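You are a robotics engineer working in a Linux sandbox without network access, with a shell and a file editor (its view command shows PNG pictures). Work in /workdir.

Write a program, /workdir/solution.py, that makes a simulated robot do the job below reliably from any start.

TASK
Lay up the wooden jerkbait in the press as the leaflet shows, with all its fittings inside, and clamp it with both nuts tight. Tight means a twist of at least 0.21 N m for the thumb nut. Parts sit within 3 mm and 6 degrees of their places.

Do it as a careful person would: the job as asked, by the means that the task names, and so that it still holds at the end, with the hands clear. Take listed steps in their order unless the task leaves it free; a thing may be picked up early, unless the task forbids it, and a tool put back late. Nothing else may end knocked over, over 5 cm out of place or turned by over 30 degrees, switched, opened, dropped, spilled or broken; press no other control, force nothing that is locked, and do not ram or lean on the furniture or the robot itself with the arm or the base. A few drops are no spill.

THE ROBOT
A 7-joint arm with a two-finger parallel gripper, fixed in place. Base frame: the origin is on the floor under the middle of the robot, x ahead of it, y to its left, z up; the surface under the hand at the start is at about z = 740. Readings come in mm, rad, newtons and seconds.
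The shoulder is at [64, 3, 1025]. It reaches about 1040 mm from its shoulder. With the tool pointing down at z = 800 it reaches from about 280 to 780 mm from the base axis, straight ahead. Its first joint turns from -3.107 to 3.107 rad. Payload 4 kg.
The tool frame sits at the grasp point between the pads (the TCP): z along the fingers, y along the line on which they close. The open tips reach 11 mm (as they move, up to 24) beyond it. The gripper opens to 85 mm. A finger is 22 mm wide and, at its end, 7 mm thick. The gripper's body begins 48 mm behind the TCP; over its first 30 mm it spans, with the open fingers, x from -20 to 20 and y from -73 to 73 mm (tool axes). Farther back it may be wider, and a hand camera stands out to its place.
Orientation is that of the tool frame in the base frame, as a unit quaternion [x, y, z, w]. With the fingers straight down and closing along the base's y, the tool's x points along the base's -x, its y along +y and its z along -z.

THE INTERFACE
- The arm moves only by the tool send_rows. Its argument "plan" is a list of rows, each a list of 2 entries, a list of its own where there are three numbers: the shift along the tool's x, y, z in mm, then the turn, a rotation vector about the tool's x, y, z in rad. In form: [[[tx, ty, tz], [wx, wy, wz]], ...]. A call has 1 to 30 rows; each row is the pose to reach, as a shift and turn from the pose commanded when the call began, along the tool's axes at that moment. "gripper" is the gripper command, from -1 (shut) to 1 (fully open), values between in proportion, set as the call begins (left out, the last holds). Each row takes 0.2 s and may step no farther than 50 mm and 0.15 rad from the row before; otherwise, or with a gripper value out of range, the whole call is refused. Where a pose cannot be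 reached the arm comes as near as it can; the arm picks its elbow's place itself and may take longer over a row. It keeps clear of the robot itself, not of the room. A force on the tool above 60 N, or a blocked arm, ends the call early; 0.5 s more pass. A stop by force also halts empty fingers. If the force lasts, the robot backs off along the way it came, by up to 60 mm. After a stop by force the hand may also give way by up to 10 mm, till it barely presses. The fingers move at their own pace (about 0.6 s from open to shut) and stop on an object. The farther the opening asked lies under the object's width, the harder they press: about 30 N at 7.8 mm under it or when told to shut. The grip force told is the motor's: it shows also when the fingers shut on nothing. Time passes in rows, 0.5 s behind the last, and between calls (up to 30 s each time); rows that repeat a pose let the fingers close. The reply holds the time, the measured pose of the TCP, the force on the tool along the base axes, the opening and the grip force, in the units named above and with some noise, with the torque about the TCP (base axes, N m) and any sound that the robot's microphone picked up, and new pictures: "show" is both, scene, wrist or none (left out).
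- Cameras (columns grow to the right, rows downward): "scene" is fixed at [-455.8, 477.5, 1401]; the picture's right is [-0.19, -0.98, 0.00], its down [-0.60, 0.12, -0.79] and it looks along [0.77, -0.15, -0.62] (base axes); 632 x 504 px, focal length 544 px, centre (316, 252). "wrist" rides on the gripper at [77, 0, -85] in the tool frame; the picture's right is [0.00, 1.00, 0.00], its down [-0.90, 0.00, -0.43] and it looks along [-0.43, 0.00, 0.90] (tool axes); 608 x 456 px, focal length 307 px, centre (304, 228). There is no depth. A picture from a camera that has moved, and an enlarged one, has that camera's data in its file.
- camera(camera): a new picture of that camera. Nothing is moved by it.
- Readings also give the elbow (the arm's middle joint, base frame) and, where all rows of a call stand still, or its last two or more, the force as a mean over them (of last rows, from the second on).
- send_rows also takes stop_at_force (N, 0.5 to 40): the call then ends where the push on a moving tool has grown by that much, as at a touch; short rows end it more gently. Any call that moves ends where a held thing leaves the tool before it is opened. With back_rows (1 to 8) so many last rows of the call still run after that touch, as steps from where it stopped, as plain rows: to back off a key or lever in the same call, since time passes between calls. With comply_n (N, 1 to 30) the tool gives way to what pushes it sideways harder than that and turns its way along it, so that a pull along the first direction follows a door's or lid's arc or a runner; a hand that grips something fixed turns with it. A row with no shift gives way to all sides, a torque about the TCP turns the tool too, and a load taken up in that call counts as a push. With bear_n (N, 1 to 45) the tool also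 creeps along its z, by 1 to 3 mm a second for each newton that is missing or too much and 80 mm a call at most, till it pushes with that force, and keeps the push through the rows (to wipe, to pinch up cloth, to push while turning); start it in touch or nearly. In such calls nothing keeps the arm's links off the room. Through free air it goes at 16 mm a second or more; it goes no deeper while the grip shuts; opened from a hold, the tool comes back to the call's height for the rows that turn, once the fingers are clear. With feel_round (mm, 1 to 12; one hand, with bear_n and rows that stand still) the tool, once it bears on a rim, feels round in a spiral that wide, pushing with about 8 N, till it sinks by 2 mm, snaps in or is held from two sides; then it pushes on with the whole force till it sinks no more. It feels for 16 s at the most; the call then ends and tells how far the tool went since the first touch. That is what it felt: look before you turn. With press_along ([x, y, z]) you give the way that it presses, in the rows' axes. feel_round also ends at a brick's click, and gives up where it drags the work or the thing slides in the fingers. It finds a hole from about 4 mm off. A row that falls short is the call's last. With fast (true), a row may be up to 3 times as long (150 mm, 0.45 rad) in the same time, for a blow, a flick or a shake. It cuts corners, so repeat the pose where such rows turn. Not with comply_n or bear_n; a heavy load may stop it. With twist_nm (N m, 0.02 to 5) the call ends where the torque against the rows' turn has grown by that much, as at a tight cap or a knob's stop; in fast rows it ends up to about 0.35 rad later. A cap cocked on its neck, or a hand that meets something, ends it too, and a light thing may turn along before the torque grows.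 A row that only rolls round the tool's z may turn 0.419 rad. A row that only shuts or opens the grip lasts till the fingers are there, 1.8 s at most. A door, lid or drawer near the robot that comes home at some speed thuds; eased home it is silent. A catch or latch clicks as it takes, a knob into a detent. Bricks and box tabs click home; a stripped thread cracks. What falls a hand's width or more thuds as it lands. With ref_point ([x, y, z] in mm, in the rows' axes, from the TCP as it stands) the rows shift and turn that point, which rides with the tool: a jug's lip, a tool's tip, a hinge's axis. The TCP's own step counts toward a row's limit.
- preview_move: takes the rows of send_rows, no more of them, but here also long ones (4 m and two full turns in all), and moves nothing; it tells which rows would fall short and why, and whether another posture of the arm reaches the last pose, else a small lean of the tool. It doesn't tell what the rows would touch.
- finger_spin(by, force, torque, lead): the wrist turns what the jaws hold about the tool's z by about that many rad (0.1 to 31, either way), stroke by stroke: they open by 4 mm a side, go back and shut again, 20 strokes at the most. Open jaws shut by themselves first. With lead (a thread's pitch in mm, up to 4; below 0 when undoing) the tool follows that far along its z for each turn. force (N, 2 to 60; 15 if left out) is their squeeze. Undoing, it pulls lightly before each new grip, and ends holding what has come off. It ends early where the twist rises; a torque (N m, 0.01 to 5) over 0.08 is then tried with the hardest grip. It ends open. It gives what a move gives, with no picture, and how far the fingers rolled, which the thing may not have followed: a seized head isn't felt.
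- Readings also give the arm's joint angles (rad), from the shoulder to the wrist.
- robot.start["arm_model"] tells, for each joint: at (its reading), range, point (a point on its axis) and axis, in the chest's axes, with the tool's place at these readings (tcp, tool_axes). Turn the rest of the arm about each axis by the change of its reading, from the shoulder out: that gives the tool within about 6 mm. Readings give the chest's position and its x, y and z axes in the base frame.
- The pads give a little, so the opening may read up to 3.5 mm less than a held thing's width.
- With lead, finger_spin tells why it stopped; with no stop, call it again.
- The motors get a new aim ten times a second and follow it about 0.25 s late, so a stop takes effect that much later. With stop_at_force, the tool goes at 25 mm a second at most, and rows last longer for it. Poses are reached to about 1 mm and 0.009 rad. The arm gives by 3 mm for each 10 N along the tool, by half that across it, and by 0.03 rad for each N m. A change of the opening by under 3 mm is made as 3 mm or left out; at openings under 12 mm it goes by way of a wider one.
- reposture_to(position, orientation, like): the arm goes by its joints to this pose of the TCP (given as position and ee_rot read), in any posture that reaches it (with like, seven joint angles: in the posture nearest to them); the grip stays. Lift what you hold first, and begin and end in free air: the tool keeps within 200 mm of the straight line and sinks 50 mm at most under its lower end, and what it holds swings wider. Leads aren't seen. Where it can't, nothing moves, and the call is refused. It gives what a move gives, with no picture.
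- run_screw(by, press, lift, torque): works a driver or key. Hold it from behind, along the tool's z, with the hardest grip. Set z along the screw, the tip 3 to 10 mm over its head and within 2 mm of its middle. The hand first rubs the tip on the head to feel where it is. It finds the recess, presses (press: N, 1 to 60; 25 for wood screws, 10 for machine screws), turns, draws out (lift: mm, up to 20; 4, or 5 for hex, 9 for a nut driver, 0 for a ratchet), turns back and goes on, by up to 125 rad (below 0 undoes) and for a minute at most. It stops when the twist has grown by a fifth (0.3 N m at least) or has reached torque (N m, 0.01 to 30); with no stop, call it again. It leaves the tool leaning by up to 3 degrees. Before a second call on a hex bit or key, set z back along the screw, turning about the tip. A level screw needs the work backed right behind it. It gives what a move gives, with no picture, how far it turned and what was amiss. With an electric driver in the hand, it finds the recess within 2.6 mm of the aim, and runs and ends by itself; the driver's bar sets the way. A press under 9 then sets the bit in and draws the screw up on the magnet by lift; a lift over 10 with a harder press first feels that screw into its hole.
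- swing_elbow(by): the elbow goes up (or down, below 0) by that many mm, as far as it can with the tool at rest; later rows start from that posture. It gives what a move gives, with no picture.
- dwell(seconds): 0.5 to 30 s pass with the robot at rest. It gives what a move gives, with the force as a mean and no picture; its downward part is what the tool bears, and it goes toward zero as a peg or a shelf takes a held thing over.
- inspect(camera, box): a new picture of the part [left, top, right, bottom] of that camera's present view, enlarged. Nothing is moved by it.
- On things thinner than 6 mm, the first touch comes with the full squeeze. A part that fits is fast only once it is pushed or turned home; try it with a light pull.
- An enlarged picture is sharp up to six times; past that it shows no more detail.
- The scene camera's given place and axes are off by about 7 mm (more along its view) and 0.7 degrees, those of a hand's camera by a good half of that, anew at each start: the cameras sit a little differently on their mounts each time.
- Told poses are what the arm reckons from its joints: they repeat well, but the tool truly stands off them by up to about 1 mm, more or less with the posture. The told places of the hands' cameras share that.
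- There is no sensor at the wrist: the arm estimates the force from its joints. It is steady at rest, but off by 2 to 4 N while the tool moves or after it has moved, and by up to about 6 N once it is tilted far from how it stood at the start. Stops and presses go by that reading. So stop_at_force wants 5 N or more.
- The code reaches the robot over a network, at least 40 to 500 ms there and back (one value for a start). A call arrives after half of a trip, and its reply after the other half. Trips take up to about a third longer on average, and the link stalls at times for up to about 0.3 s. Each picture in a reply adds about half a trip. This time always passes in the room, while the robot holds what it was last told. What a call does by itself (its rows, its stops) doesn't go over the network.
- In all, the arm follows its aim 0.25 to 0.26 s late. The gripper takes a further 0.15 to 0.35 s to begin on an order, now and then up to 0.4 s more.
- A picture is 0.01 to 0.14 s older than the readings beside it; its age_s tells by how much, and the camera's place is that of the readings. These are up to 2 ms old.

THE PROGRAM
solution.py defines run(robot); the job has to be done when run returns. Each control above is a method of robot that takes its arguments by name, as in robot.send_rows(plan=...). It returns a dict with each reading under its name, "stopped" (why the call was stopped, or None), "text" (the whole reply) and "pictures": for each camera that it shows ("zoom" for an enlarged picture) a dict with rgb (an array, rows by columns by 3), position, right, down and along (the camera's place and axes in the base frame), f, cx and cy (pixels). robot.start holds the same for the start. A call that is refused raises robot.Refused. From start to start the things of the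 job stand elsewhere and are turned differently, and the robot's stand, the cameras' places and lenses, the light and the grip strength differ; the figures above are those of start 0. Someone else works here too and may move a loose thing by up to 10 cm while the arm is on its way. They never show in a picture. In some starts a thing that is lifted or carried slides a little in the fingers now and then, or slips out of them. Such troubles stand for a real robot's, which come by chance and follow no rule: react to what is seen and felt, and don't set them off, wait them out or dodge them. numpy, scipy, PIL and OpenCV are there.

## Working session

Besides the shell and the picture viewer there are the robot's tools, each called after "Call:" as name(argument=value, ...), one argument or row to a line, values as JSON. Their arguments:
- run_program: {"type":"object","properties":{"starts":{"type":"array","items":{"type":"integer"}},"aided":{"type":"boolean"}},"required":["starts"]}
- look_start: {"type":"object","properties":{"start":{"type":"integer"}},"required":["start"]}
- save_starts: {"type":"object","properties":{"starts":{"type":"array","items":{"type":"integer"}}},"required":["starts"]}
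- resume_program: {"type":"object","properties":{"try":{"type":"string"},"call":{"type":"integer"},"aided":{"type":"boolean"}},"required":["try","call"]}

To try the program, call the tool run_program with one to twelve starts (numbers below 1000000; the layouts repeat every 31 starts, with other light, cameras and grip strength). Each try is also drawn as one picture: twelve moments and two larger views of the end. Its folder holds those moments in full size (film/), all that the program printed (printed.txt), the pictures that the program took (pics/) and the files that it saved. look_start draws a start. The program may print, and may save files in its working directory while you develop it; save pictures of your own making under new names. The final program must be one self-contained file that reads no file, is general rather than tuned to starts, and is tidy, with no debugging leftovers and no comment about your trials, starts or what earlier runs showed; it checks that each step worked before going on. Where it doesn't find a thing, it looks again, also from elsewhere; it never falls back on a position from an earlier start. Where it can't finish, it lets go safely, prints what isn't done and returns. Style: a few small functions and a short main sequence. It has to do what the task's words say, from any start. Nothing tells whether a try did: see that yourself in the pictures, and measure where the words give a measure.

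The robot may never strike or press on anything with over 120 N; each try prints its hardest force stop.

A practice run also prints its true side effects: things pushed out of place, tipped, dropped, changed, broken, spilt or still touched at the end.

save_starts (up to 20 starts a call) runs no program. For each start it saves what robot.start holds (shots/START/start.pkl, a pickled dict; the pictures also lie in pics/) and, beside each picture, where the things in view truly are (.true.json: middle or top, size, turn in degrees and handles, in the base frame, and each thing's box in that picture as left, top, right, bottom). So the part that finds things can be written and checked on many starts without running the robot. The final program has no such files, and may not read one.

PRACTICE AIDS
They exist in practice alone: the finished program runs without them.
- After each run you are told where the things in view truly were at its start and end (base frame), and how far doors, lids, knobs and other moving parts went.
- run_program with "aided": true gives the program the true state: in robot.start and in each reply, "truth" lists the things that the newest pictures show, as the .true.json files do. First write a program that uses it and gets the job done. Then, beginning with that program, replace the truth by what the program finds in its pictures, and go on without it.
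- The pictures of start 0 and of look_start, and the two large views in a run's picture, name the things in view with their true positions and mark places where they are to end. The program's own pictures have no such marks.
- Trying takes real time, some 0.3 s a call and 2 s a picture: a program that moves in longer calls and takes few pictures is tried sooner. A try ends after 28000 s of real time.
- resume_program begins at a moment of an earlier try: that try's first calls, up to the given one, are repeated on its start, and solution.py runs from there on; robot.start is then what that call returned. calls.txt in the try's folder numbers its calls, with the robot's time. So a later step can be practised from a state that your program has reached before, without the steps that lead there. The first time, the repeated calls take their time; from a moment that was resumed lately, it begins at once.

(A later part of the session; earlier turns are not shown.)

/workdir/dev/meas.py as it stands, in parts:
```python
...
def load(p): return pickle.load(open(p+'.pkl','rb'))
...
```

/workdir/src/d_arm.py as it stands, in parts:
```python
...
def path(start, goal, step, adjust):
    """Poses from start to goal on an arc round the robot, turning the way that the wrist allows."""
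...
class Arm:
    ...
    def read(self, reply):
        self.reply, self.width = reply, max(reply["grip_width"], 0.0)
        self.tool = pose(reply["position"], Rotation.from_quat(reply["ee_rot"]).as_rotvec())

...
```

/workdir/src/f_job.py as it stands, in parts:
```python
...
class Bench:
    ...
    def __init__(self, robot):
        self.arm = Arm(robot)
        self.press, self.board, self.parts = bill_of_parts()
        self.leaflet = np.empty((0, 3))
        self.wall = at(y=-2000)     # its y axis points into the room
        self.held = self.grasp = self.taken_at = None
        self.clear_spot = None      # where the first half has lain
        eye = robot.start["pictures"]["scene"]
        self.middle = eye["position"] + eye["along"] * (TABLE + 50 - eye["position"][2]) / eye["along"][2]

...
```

View /workdir/runs/049_start647/film.png

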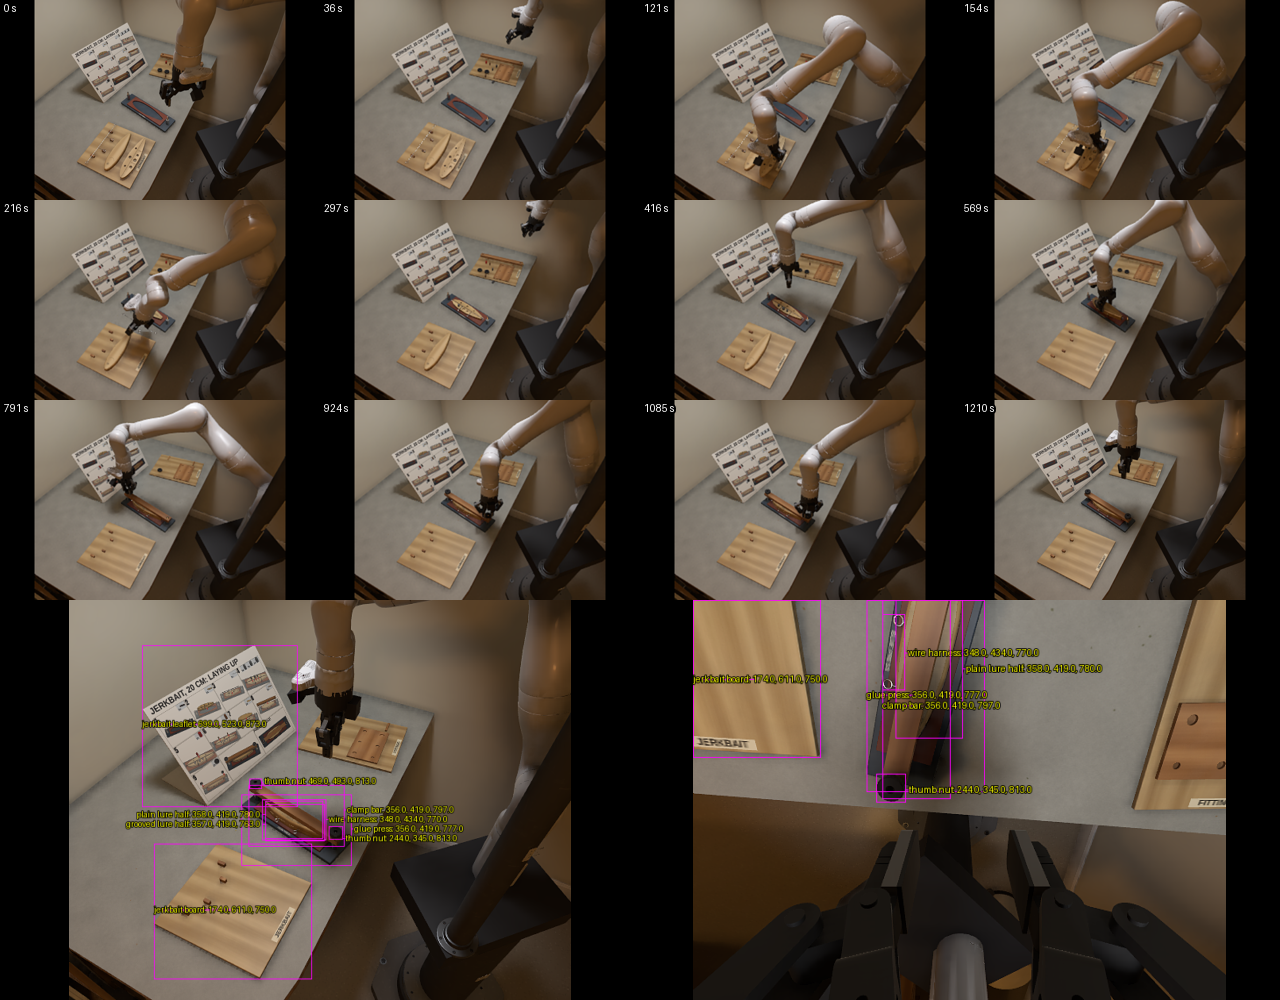

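```bash
cd /workdir && ls runs/049_start647 runs/049_start647/film; ls runs/049_start647/pics | wc -l; ls runs/049_start647/pics | head -12; head -20 runs/049_start647/calls.txt | cut -c1-200; cat runs/049_start647/printed.txt; sed -n 1130,1540p solution.py
```

```text
runs/049_start647:
calls.txt
film
film.png
pics
printed.txt
solution.py

runs/049_start647/film:
00_0s.png
01_36s.png
02_121s.png
03_154s.png
04_216s.png
05_297s.png
06_416s.png
07_569s.png
08_791s.png
09_924s.png
10_1085s.png
11_1210s.png
490
000_scene.json
000_scene.png
000_wrist.json
000_wrist.png
005_zoom.json
005_zoom.png
006_zoom.json
006_zoom.png
009_zoom.json
009_zoom.png
010_zoom.json
010_zoom.png
1 5.6 s reposture_to
2 7.9 s send_rows
3 9.6 s send_rows
4 9.7 s inspect
5 9.9 s inspect
6 11.2 s send_rows
7 11.3 s inspect
8 11.5 s inspect
9 12.8 s send_rows
10 12.9 s inspect
11 13.1 s inspect
12 16.4 s send_rows
13 16.5 s inspect
14 16.7 s inspect
15 16.9 s inspect
16 17.1 s inspect
17 18.6 s send_rows
18 18.7 s inspect
19 18.9 s inspect
20 19.0 s inspect
Setback: stopped in row 4: the held thing left the tool.
Setback: stopped in row 16: the held thing left the tool.
Setback: the large weight is not where I expected it.
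The jerkbait is laid up and both nuts are tight.
        az, r = azimuth(self.press.pose[:3, 3]), radius(self.press.pose[:3, 3])
        for turn in (-0.15, 0.15):
            self.travel(from_polar(az + turn, 540, TABLE + 275) @ pitched(0.85))
            views = views + [self.arm.look()]
        area = Area(views, from_polar(az, r + 200, 0)[:3, 3], 330, 2.0)
        lines = area.candidates(LEAFLET_FOOT, at(z=TABLE), az - np.pi / 2 + np.arange(-0.7, 0.7, 0.015), 100)
        behind = [T for T in lines if -400 < (inv(T) @ self.press.pose)[1, 3] < -60][:10]
        guesses = [max((T @ at(x) for x in range(-210, 211, 15)), key=lambda T: support(views, LEAFLET_EDGES, T, 5))
                   for T in behind]
        fits = [fit(views, LEAFLET_EDGES, T, (15, 10, 1, 0.001, 0.001, 0.05), 10) for T in guesses]
        T = max(fits, key=lambda T: support(views, LEAFLET_EDGES, T, 0.5), default=self.press.pose)
        score = support(views, LEAFLET_EDGES, T, 0.5)
        if score > Part.least:
            self.leaflet = apply(T, LEAFLET_SHEET)

    def confirm(self, part, views, edges):
        """Correct where a part is thought to be, or give its place up if the views don't show it there."""
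        score, T = refine(part, views, part.pose, edges)
        if score - off_colour(part, views, T) < part.least or support(views[-1:], edges, T) < 0.4 * score:
            part.doubt()
            if part.symmetric:
                self.assign(sightings(part, Area(views, T[:3, 3], 50, part.cell), self.vacant, 3), lenience=-0.1)
            raise Trouble(f"the {part.name} is not where I expected it")
        part.seen_at(T)

    def locate(self, host, views, edges):
        """Measure the press, with all that is in it, by these edges of the press or the grooved half."""
        score, T = refine(host, views, host.pose, edges, slack=(8, 8, 0.5, 0.01, 0.01, 0.1))
        seen = score > host.least and abs(T[2, 3] - FACE) < 5
        if seen:
            self.shift_press(T @ inv(host.pose))
        return seen

    def shift_press(self, change):
        for part in [self.press] + [part for part in self.parts if part.placed]:
            part.pose = change @ part.pose

    def find_press_again(self):
        """With the lure in it the press looks the same from both ends; it has turned the shorter way."""
        press, before = self.press, self.press.pose
        press.lose(before[:3, 3])
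        try:
            self.find(press)
            change = press.pose @ inv(before)
        finally:
            press.pose = before
        if change[0, 0] < 0 and self.parts[0].placed:
            change = change @ before @ at(yaw=np.pi) @ inv(before)
        self.shift_press(change)

    # ------------------------------------------------------------ planning

    def obstacles(self, but):
        return np.vstack([self.leaflet] + [apply(part.pose, part.points) for part in [self.press] + self.parts
                                           if part.pose is not None and part not in but])

    def things_round(self, part):
        """The points that the hand has to miss on its way to the part; what the part lies on doesn't count."""
        tops, centre = apply(self.board.pose, BOARD_TOPS), part.centre()
        others = self.obstacles([part, part.host] if isinstance(part, Harness) else [part])
        points = np.vstack([others, tops[norm(tops - centre, axis=1) < 45]])
        return points[(points[:, 2] > part.heights().min() + 2) | (norm(points - centre, axis=1) > 45)]

    def best_seat(self, part, grasp, seats=None):
        """Of the ways in which the part may go in, the easiest with this grasp, and its awkwardness."""
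        obstacles = self.obstacles([part, part.host]) if isinstance(part, Peg) else self.leaflet
        options = [(awkwardness(part.tool_at(seat, grasp), part.width + 5, obstacles), seat)
                   for seat in seats or part.seats()]
        return min(options, key=lambda option: option[0])

    def choose_grasp(self, part):
        """The easiest grasp, if any, counting how it will do at the press; a fallen part may be set aside first."""
        obstacles, at_press, best = self.things_round(part), {}, (np.inf, (part.pose, None))
        detour = 11 if part.symmetric and tilt(part.pose) > 0.25 else np.inf
        for T in part.equal_poses():
            for grasp in part.grasps(T):
                tool = T @ grasp
                cost = awkwardness(tool, part.opening(grasp), obstacles) + part.handicap(grasp)
                cost += sum(resemblance(tool, earlier) for earlier in part.tried)
                if cost < best[0]:
                    cost += 30 * (min(self.wall_gap(tool), self.wall_gap(above(tool))) < WALL_MARGIN / 2)
                    kind = (grasp[2] if part.symmetric else grasp).round(2).tobytes()
                    if kind not in at_press:
                        at_press[kind] = min(self.best_seat(part, part.squeezed(grasp))[0], detour)
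                    best = min(best, (cost + at_press[kind], (T, grasp)), key=lambda option: option[0])
        part.pose, grasp = best[1]
        return grasp

    def touching(self, part):
        """The easiest tool pose with the tips of the shut fingers on the part's back, near its middle."""
        points, centre, obstacles = apply(part.pose, part.points), part.centre(), self.things_round(part)
        spots = np.vstack([centre, points[::len(points) // 30]])
        spots[:, 2] = points[cKDTree(points[:, :2]).query(spots[:, :2], len(points) // 15)[1], 2].max(1)
        options = [(awkwardness(T, 0, obstacles) + 0.03 * norm(spot - centre), T) for spot in spots
                   for T in (at(*spot, yaw) @ DOWN @ pitched(a) @ at(z=-tip_depth(0))
                             for yaw in turns(12) for a in (0, 0.3))]
        cost, tool = min(options, key=lambda option: option[0])
        if cost == np.inf or self.wall_gap(tool) < WALL_MARGIN:
            part.doubt()
            raise Trouble(f"I can't get at the {part.name}")
        return tool

    # ------------------------------------------------------------ picking and placing

    def size_up(self, part):
        """Look closely at the part from where the hand will set off for it; returns the views."""
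        grasp = self.choose_grasp(part)
        tool = self.touching(part) if grasp is None else part.pose @ grasp
        self.arm.grip(part.opening(inv(part.pose) @ tool) if part.symmetric else 85)
        part.tried.append(tool)
        views = self.watch_from_two_sides(tool, apply(part.pose, part.points))
        part.tried.pop()
        self.confirm(part, views, part.edges)
        return views

    def draw_free(self, part):
        """With the finger tips on its back, draw a part away from what it lies against."""
        arm, tool, points = self.arm, self.touching(part), apply(part.pose, part.points)
        others = self.things_round(part)
        distance = cKDTree(others[others[:, 2] > points[:, 2].min() + 2, :2]).query
        shift = max((at(25 * np.cos(a), 25 * np.sin(a)) for a in turns(16)),
                    key=lambda T: distance(apply(T, points)[:, :2])[0].min())
        arm.grip(0)
        self.travel(above(tool))
        arm.move(at(z=10) @ tool)
        if arm.feel_to(at(z=-3) @ tool, 6) < 9:
            arm.move(shift @ arm.aim, step=3, bear_n=8)
            part.seen_at(shift @ part.pose)

    def pick(self, part):
        arm = self.arm
        arm.keep_posture()
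        views = self.size_up(part)
        grasp = self.choose_grasp(part)
        if grasp is None:
            self.draw_free(part)
            raise Trouble(f"I can't get the fingers round the {part.name}")
        body = apply(inv(grasp), part.points)
        close = at(z=body[abs(body[:, 0]) < 25, 2].min() - tip_depth(part.width) - 8)
        arm.grip(part.opening(grasp))
        tool = part.pose @ grasp
        part.tried.append(tool)
        self.travel(above(tool))
        if arm.feel_to(tool @ close, 12, 10) < 3:
            self.confirm(part, views + [self.watch(apply(part.pose, part.points))], part.edges)
            tool = part.pose @ grasp
            arm.move(tool @ close)
            if arm.feel_to(tool, 8, 3) > 1.2 and part.symmetric:
                arm.move(at(z=0.5) @ arm.tool)
        self.grasp, self.taken_at = part.squeezed(inv(part.pose) @ arm.tool), arm.aim
        if not (part.bite(self.grasp) > part.least_bite and self.take(part)):
            raise Trouble(f"I get no hold of the {part.name}")
        if self.clear_spot is None:
            self.clear_spot = apply(part.pose, (0, 0, -17))
        arm.move(above(tool), step=25)

    def take(self, part):
        """Shut the fingers and lift a little; True if the part comes along freely."""
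        arm = self.arm
        self.grasp[:3, 3] -= self.grasp[:3, 1] * (self.grasp[:3, 3] @ self.grasp[:3, 1])
        arm.grip(0)
        if self.grips(part) and not arm.move(at(z=15) @ arm.aim, step=5, stop_at_force=15):
            self.held = part
        return self.held is part

    def grips(self, part):
        return max(part.width - 3.6, 0.3 * part.width) < self.arm.width < part.span(self.grasp) + 1.5

    def check_load(self, *also):
        """See that the part is still in the hand, and how it sits there; returns the view."""
        part, arm = self.held, self.arm
        if not self.grips(part):
            raise Trouble(f"the {part.name} has left the fingers")
        view = self.watch(np.vstack([apply(arm.tool @ inv(self.grasp), part.points), *also]))
        self.grasp = part.squeezed(regauge(part, view, arm.tool, self.grasp))
        return self.past_load(view)

    def line_up(self, part):
        """Carry the part to the press and look at its seat; returns the seat and the views."""
        for _ in range(3):
            cost, seat = self.best_seat(part, self.grasp)
            if cost == np.inf:
                raise Trouble(f"I can't reach the place of the {part.name} with this grasp")
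            tool, target = part.tool_at(seat, self.grasp, part.entry), apply(part.host.pose @ seat, part.points)
            views = self.watch_from_two_sides(tool, target, 4 if part.symmetric else 1.5)
            if self.locate(part.host, views, part.landmarks):
                return seat, views
            self.find_press_again()
        raise Trouble(f"I can't make out the place of the {part.name}")

    def insert(self, part, seat, views, nudge):
        """Lower the part into its seat, looking on the way at how it sits in the hand; True if it went in."""
        arm = self.arm
        self.check_load()
        if self.best_seat(part, self.grasp, [seat])[0] == np.inf:
            return False
        arm.move(above(part.tool_at(seat, self.grasp, part.entry)), part.tool_at(seat, self.grasp, part.entry + 25))
        arm.move(part.tool_at(seat, self.grasp, part.entry + 8), step=8)
        view = self.check_load(apply(part.host.pose @ seat, part.points))
        if tilt(arm.tool @ inv(self.grasp)) > 0.2:
            return False
        self.locate(part.host, views + [view], part.landmarks)
        aimed = seat @ at(*nudge * unit(np.cross(self.grasp[:3, 1], UP)))
        arm.move(part.tool_at(aimed, self.grasp, part.entry + 3))
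        if arm.feel_to(part.tool_at(aimed, self.grasp), 10) > max(2.7, part.entry / 3):
            return False
        if isinstance(part, Nut):
            self.start_on_thread(part)
            return self.has_caught(part)
        if isinstance(part, Peg):
            grasp = self.grasp
            self.check_load()
            if tilt(arm.tool @ inv(self.grasp)) > 0.2:
                return False
            self.grasp = grasp
        return True

    def place(self, part):
        """Put the part in; where it meets a rim or swings in the fingers, begin again, a little to either side."""
        for nudge in (0, 0, 1.5, -1.5):
            if part.symmetric and self.best_seat(part, self.grasp)[0] == np.inf:
                return self.set_aside()
            if self.insert(part, *self.line_up(part), nudge):
                return self.let_go()
            self.arm.move(at(z=25) @ self.arm.aim, step=10)
        raise Trouble(f"the {part.name} won't go in")

    def set_down(self, tool):
        arm = self.arm
        arm.move(at(z=25) @ arm.aim, step=10)
        self.travel(above(tool))
        arm.move(at(z=15) @ tool)
        arm.feel_to(tool, 8)
        self.let_go()

    def set_aside(self):
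        """Lay the held part where there is room to take it anew, aslant to the arm."""
        part, obstacles = self.held, self.obstacles([self.held])
        T = self.taken_at @ inv(self.grasp)
        foot = np.r_[T[:2, 3], apply(T, part.points)[:, 2].min()]
        aslant = azimuth(self.clear_spot) + np.pi / 4 - np.arctan2(T[1, 2], T[0, 2])
        goals = [at(*self.clear_spot, aslant + yaw) @ at(*-foot) @ self.taken_at for yaw in turns(4)]
        self.set_down(min(goals, key=lambda T: awkwardness(T, 30, obstacles)))

    def let_go(self):
        part, arm = self.held, self.arm
        part.seen_at(arm.tool @ inv(self.grasp))
        self.held = None
        arm.grip(max(part.span(self.grasp) + 5, TIPS))
        arm.move(at(z=15) @ arm.aim, above(arm.aim), step=15)

    def check(self, part):
        """Look whether the part sits in its place; after a miss, from farther off."""
        seat, back = part.nearest_seat(), 25 * (len(part.misses) % 3)
        az, r = azimuth(seat[:3, 3]), radius(seat[:3, 3])
        tool = from_polar(az, r - 10 - back, seat[2, 3] + 30 + back) @ pitched(0.45 if r > 720 else 0.3)
        views = self.watch_from_two_sides(tool, apply(seat, part.points), 3 if part.symmetric else 1.2)
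        self.locate(part.host, views, PLATE_EDGES if part.host is self.press else part.landmarks)
        part.pose = max(part.pose, part.nearest_seat(), key=lambda T: refine(part, views, T, part.showing)[0])
        self.confirm(part, views, part.showing)
        return part.sits()

    def coax(self, harness):
        """Stroke a wire that lies beside its grooves into them with the finger tips."""
        arm, seat = self.arm, harness.nearest_seat()
        turned = min((seat @ at(2, yaw=yaw) @ DOWN for yaw in (0, np.pi)), key=lambda T: abs(to_polar(T)[3]))
        tool = at(z=1.6 + tip_depth(TIPS)) @ turned
        arm.grip(TIPS)
        self.travel(above(tool))
        arm.move(at(z=8) @ tool)
        arm.feel_to(tool, 6)
        for x, y in [(0, 9), (0, -9), (0, 0), (-24, 0), (24, 0), (0, 0), (0, 9), (0, -9), (0, 0)]:
            arm.move(tool @ at(x, y), step=4, stop_at_force=12)
        arm.move(above(tool), step=15)

    # ------------------------------------------------------------ the nuts

    def stroke(self, nut, poses):
        """Turn the nut through these tool poses, following its thread; True if the twist soon stopped the wrist."""
        arm, start, room = self.arm, self.arm.tool, max(nut.over_seat()[2, 3], 0)

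        def sunk(angle):
            return at(z=-min(LEAD * angle / (2 * np.pi), room))

        stopped = arm.follow([sunk(k * NOTCH) @ T for k, T in enumerate(poses)], twist_nm=TWIST)
        angle = -turn_of(arm.tool @ inv(start))[2]
        nut.pose = sunk(angle) @ nut.pose
        return stopped and angle < 0.8

    def start_on_thread(self, nut):
        """Give the nut its first turn, as far as the hand is free to."""
        nut.pose = at(z=-1) @ self.arm.tool @ inv(self.grasp)
        centre, tool = nut.pose[:3, 3], nut.pose @ self.grasp
        poses = (at(*centre, -k * NOTCH) @ at(*-centre) @ tool for k in range(10))
        free = itertools.takewhile(lambda T: reachable(T) and clearance(T, 40, self.leaflet) > 5, poses)
        self.stroke(nut, list(free) or [self.arm.aim])

    def has_caught(self, nut):
        """The nut is on the thread if it stands square on its stud, or else if it holds against a light pull."""
        self.check_load()
        nut.pose = self.arm.tool @ inv(self.grasp)
        square = norm(nut.over_seat()[:3, 3] - nut.release * UP) < 2.2 and tilt(nut.pose) < 0.1
        return square or self.arm.move(at(z=6) @ self.arm.aim, step=1, stop_at_force=7)

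    def swing_to(self, poses, goal):
        """Go along an arc of poses, from the nearest one to the one with this index."""
        here = int(np.argmin([norm(turn_of(inv(T) @ self.arm.aim)) for T in poses]))
        way = np.linspace(here, goal, abs(goal - here) + 1).round().astype(int)
        self.arm.follow([poses[k] for k in (*way, goal)])

    def tighten(self, nut):
        """Run the nut down, stroke by stroke, until it has stopped the wrist several times running."""
        arm = self.arm
        nut.pose = nut.host.pose @ nut.seat @ at(z=nut.over_seat()[2, 3])
        pitch = max((0, 0.15, 0.3, 0.42), key=lambda pitch: len(nut.arc(pitch)) - 12 * pitch)
        poses = nut.arc(pitch)
        if len(poses) < 5:
            raise Trouble(f"I have no room to turn the {nut.name}")
        arm.keep_posture()
        arm.grip(nut.width + 10)
        self.travel(above(poses[len(poses) // 2]))
        if arm.feel_to(poses[len(poses) // 2], 8, 8) > 3:
            raise Trouble(f"the fingers don't get down beside the {nut.name}")
        stalls = 0
        for _ in range(25 + 400 // len(poses)):
            poses = nut.arc(pitch)
            self.swing_to(poses, 0)
            arm.grip(0)
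            if not self.grips(nut):
                raise Trouble(f"the {nut.name} is not on its stud")
            stalls = stalls + 1 if self.stroke(nut, poses) else 0
            arm.grip(nut.width + 10)
            if stalls == STALLS:
                self.swing_to(poses, len(poses) // 2)
                return arm.move(above(arm.aim), step=25)
        raise Trouble(f"the {nut.name} doesn't get tight")

    # ------------------------------------------------------------ the steps of the leaflet

    def finish(self, part):
        """Do what is left to do for a part that is at its place; True if it then sits."""
        sits = self.check(part)
        if isinstance(part, Nut) and part.on_stud():
            self.tighten(part)
        elif isinstance(part, Harness) and not sits and part.offset() < 10:
            self.coax(part)
        else:
            return sits
        return self.check(part)

    def install(self, part):
        """Bring the part into its place and see that it is there."""
        if part.pose is None:
            self.find(part)
        for _ in range(3):
            part.placed = part.offset() < 15 and self.finish(part)
            if part.placed:
                return
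            self.pick(part)
            self.place(part)
        raise Trouble(f"the {part.name} does not sit in its place")

    def recover(self):
        """Lay what is still held back where it came from, open the hand and rise."""
        arm, part = self.arm, self.held
        for again in (False, True):
            if self.held and self.grips(part):
                if again:
                    arm.unwind()
                with contextlib.suppress(Trouble):
                    self.set_down(self.taken_at)
        if self.held:
            self.held = None
            part.lose(arm.tool[:3, 3])
        with contextlib.suppress(Trouble):
            arm.grip(max(arm.width + 5, 14))
            if arm.aim[2, 3] < CARRY - 40:
                arm.move(at(z=15) @ arm.aim, above(arm.aim), step=15)
        arm.keep_posture()

    def persist(self, step, *arguments, attempts=12):
        """Do a step, starting it afresh after any trouble."""
        for attempt in range(attempts):
            try:
                return step(*arguments)
            except Trouble as trouble:
                print(f"Setback: {str(trouble).split(';')[0]}.")
                self.recover()
                if attempt == attempts - 1:
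                    raise

    def withdraw(self):
        with contextlib.suppress(Trouble):
            self.travel(from_polar(azimuth(self.arm.aim[:3, 3]), 430, TABLE + 280))


def run(robot):
    bench = Bench(robot)
    grooved, *fittings, plain, bar, head_nut, tail_nut = bench.parts
    try:
        bench.persist(bench.survey, attempts=2)
        # The second pass over the fittings only looks, unless one of them has been disturbed.
        for part in [grooved, *fittings, *fittings[:-1], plain, bar, head_nut, tail_nut]:
            bench.persist(bench.install, part)
        bench.persist(bench.tighten, head_nut, attempts=2)
        print("The jerkbait is laid up and both nuts are tight.")
    except Trouble as trouble:
        left = [part.name for part in bench.parts if not part.placed]
        print(f"Stopped: {trouble}. Not done: {', '.join(left) or 'the last check of the nuts'}.")
    bench.withdraw()
```

```bash
cd /workdir && cat runs/049_start647/pics/005_zoom.json; echo; cat > dev/inside.py <<'E'
import sys, json, glob, os, numpy as np, cv2
RUN='049'
T={627:((346,482,44),(164,695)),630:((340,374,171),(111,584)),633:((424,289,-136),(211,502)),635:((449,365,-136),(232,658)),
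646:((383,393,-72),(148,632)),649:((421,366,69),(233,574)),650:((341,412,166),(65,653)),624:((340,594,-113),(143,769)),
625:((475,323,-124),(262,494)),647:((357,419,-147),(170,607)),639:((380,324,147),(139,533)),620:((386,406,149),(108,564))}
tiles=[]
for s,((x,y,a),pl) in T.items():
    pics=[]
    for f in sorted(glob.glob(f'runs/{RUN}_start{s}/pics/*.json'), key=lambda f:int(os.path.basename(f).split('_')[0])):
        if 'true' in f or 'scene' in f: continue
        j=json.load(open(f)); pics.append((f,j))
    def g(j,*ks):
        for k in ks:
            if k in j: return np.array(j[k],float)
    near=[i for i,(f,j) in enumerate(pics) if np.linalg.norm(g(j,'position')[:2]-pl)<120 and g(j,'position')[2]<900]
    last=near[-1]
    i=last
    while np.linalg.norm(g(pics[i][1],'position')[:2]-(x,y))>np.linalg.norm(g(pics[i][1],'position')[:2]-pl): i-=1
    a=np.radians(a)
    u,v=np.meshgrid(np.arange(-75,65,0.33),np.arange(36,-42,-0.33))
    P=np.dstack([x+u*np.cos(a)-v*np.sin(a),y+u*np.sin(a)+v*np.cos(a),np.full(u.shape,773.)])
    out=np.zeros(u.shape+(3,),np.uint8); done=np.zeros(u.shape,bool)
    for f,j in pics[i:i-8:-1]:
        d=P-g(j,'position'); z=d@g(j,'along')
        U=j['cx']-.5+j['f']*(d@g(j,'right'))/z; V=j['cy']-.5+j['f']*(d@g(j,'down'))/z
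        im=cv2.imread(f.replace('.json','.png'))
        ok=(U>0)&(V>0)&(U<im.shape[1]-1)&(V<im.shape[0]-1)&(z>0)&~done
        out[ok]=cv2.remap(im,U.astype('f'),V.astype('f'),cv2.INTER_LINEAR)[ok]; done|=ok
    cv2.putText(out,f'{s} {os.path.basename(pics[i][0])[:3]}',(3,16),0,0.55,(0,255,255),2)
    tiles.append(out)
cv2.imwrite('dev/inside049.png',np.vstack([np.hstack(tiles[k:k+3]) for k in range(0,12,3)]))
E
python3 dev/inside.py
```

```text
{"position": [403.2, 386.3, 1085.3], "right": [0.7494, -0.6622, -0.0018], "down": [-0.5989, -0.6788, 0.425], "along": [-0.2826, -0.3173, -0.9052], "f": 1100.8, "cx": 575.1, "cy": -64.6, "age_s": 0.03}
```

View /workdir/dev/inside049.png

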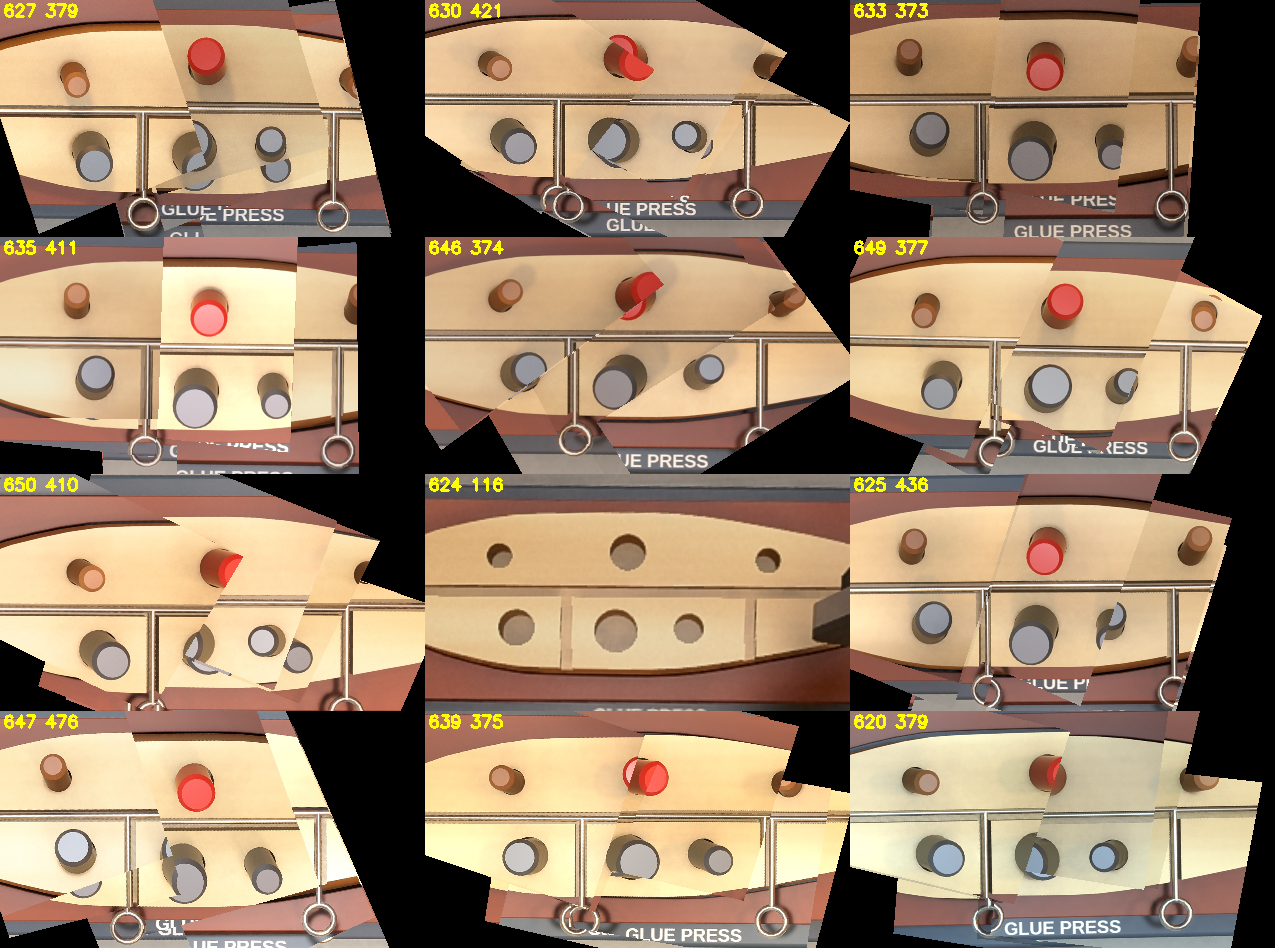

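```bash
cd /workdir && python3 - <<'E'
s=open('dev/inside.py').read()
s=s.replace("[:2]-pl)<120 and g(j,'position')[2]<900]","[:2]-pl)<150 and g(j,'position')[2]<1000]")
s=s.replace("pics[i:i-8:-1]","pics[i:i-40:-1]")
open('dev/inside.py','w').write(s)
E
python3 dev/inside.py
```

```text
(no output)
```

View /workdir/dev/inside049.png

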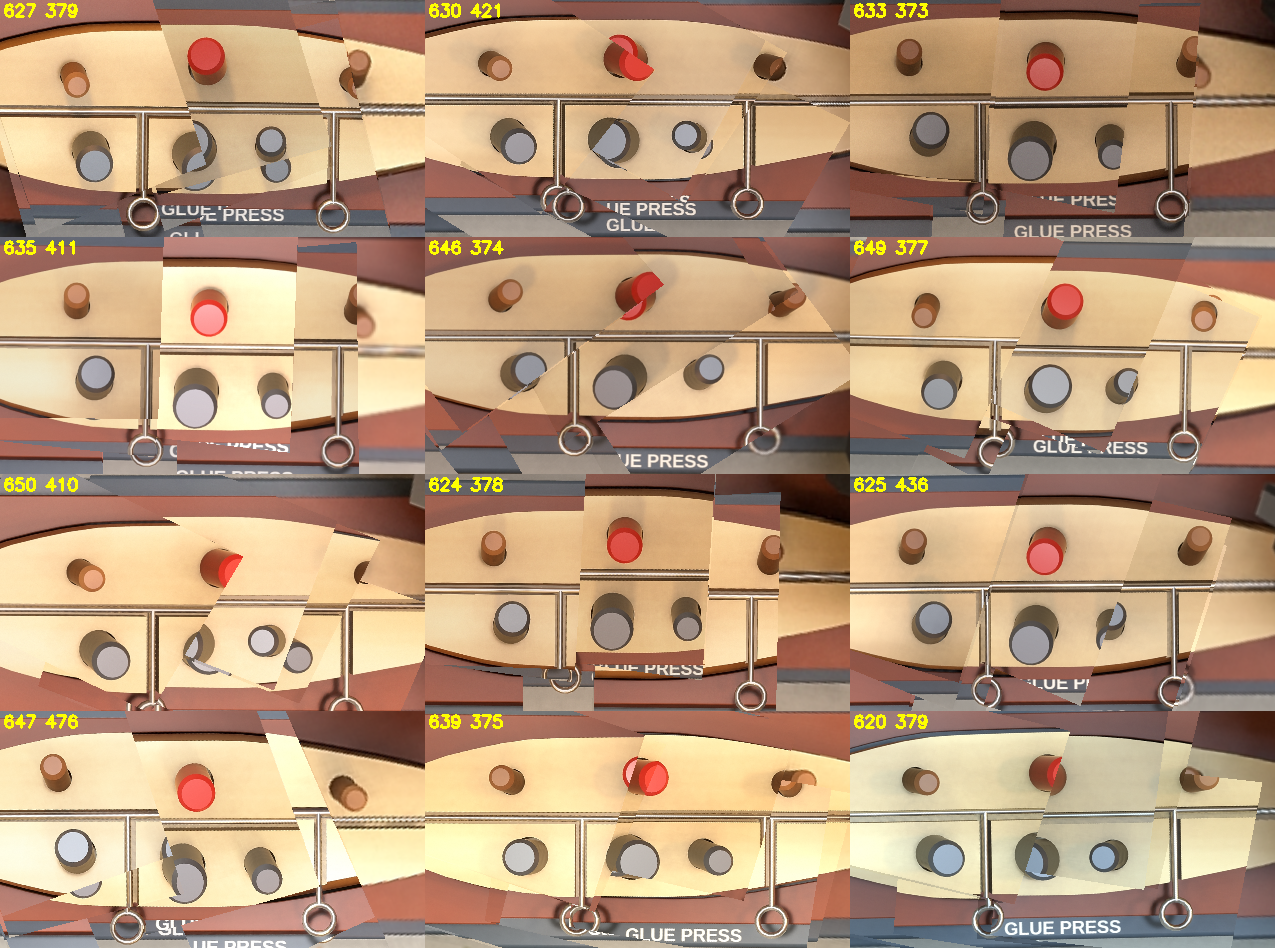

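```bash
cd /workdir && cmp solution.py runs/049_start650/solution.py && echo same && grep -n "^TWIST\|^STALLS" solution.py && python3 - <<'E'
import glob, json, os, numpy as np, cv2
a=np.radians(166); P=np.array([341+40*np.cos(a)-11*np.sin(a),412+40*np.sin(a)+11*np.cos(a),777.])
out=[]
for f in sorted(glob.glob('runs/049_start650/pics/*.json')):
    n=int(os.path.basename(f).split('_')[0])
    if not 365<n<=412 or 'scene' in f: continue
    j=json.load(open(f)); d=P-j['position']; z=d@j['along']
    u=j['cx']+j['f']*(d@j['right'])/z; v=j['cy']+j['f']*(d@j['down'])/z
    im=cv2.imread(f[:-4]+'png')
    if 20<u<im.shape[1]-20 and 20<v<im.shape[0]-20:
        r=int(j['f']*30/z); t=cv2.resize(cv2.getRectSubPix(im,(2*r,2*r),(u,v)),(240,240))
        cv2.putText(t,str(n),(3,18),0,0.6,(0,255,255),2); out.append(t)
cv2.imwrite('dev/dowel650.png',np.hstack(out[-5:]))
E
```

```text
same
975:TWIST = 0.3             # N m on the nuts
976:STALLS = 5              # the twist is read with noise: it has to be felt so many times running
```

View /workdir/dev/dowel650.png

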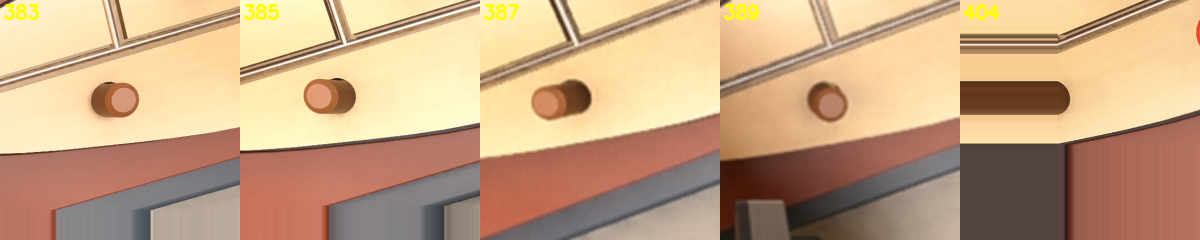

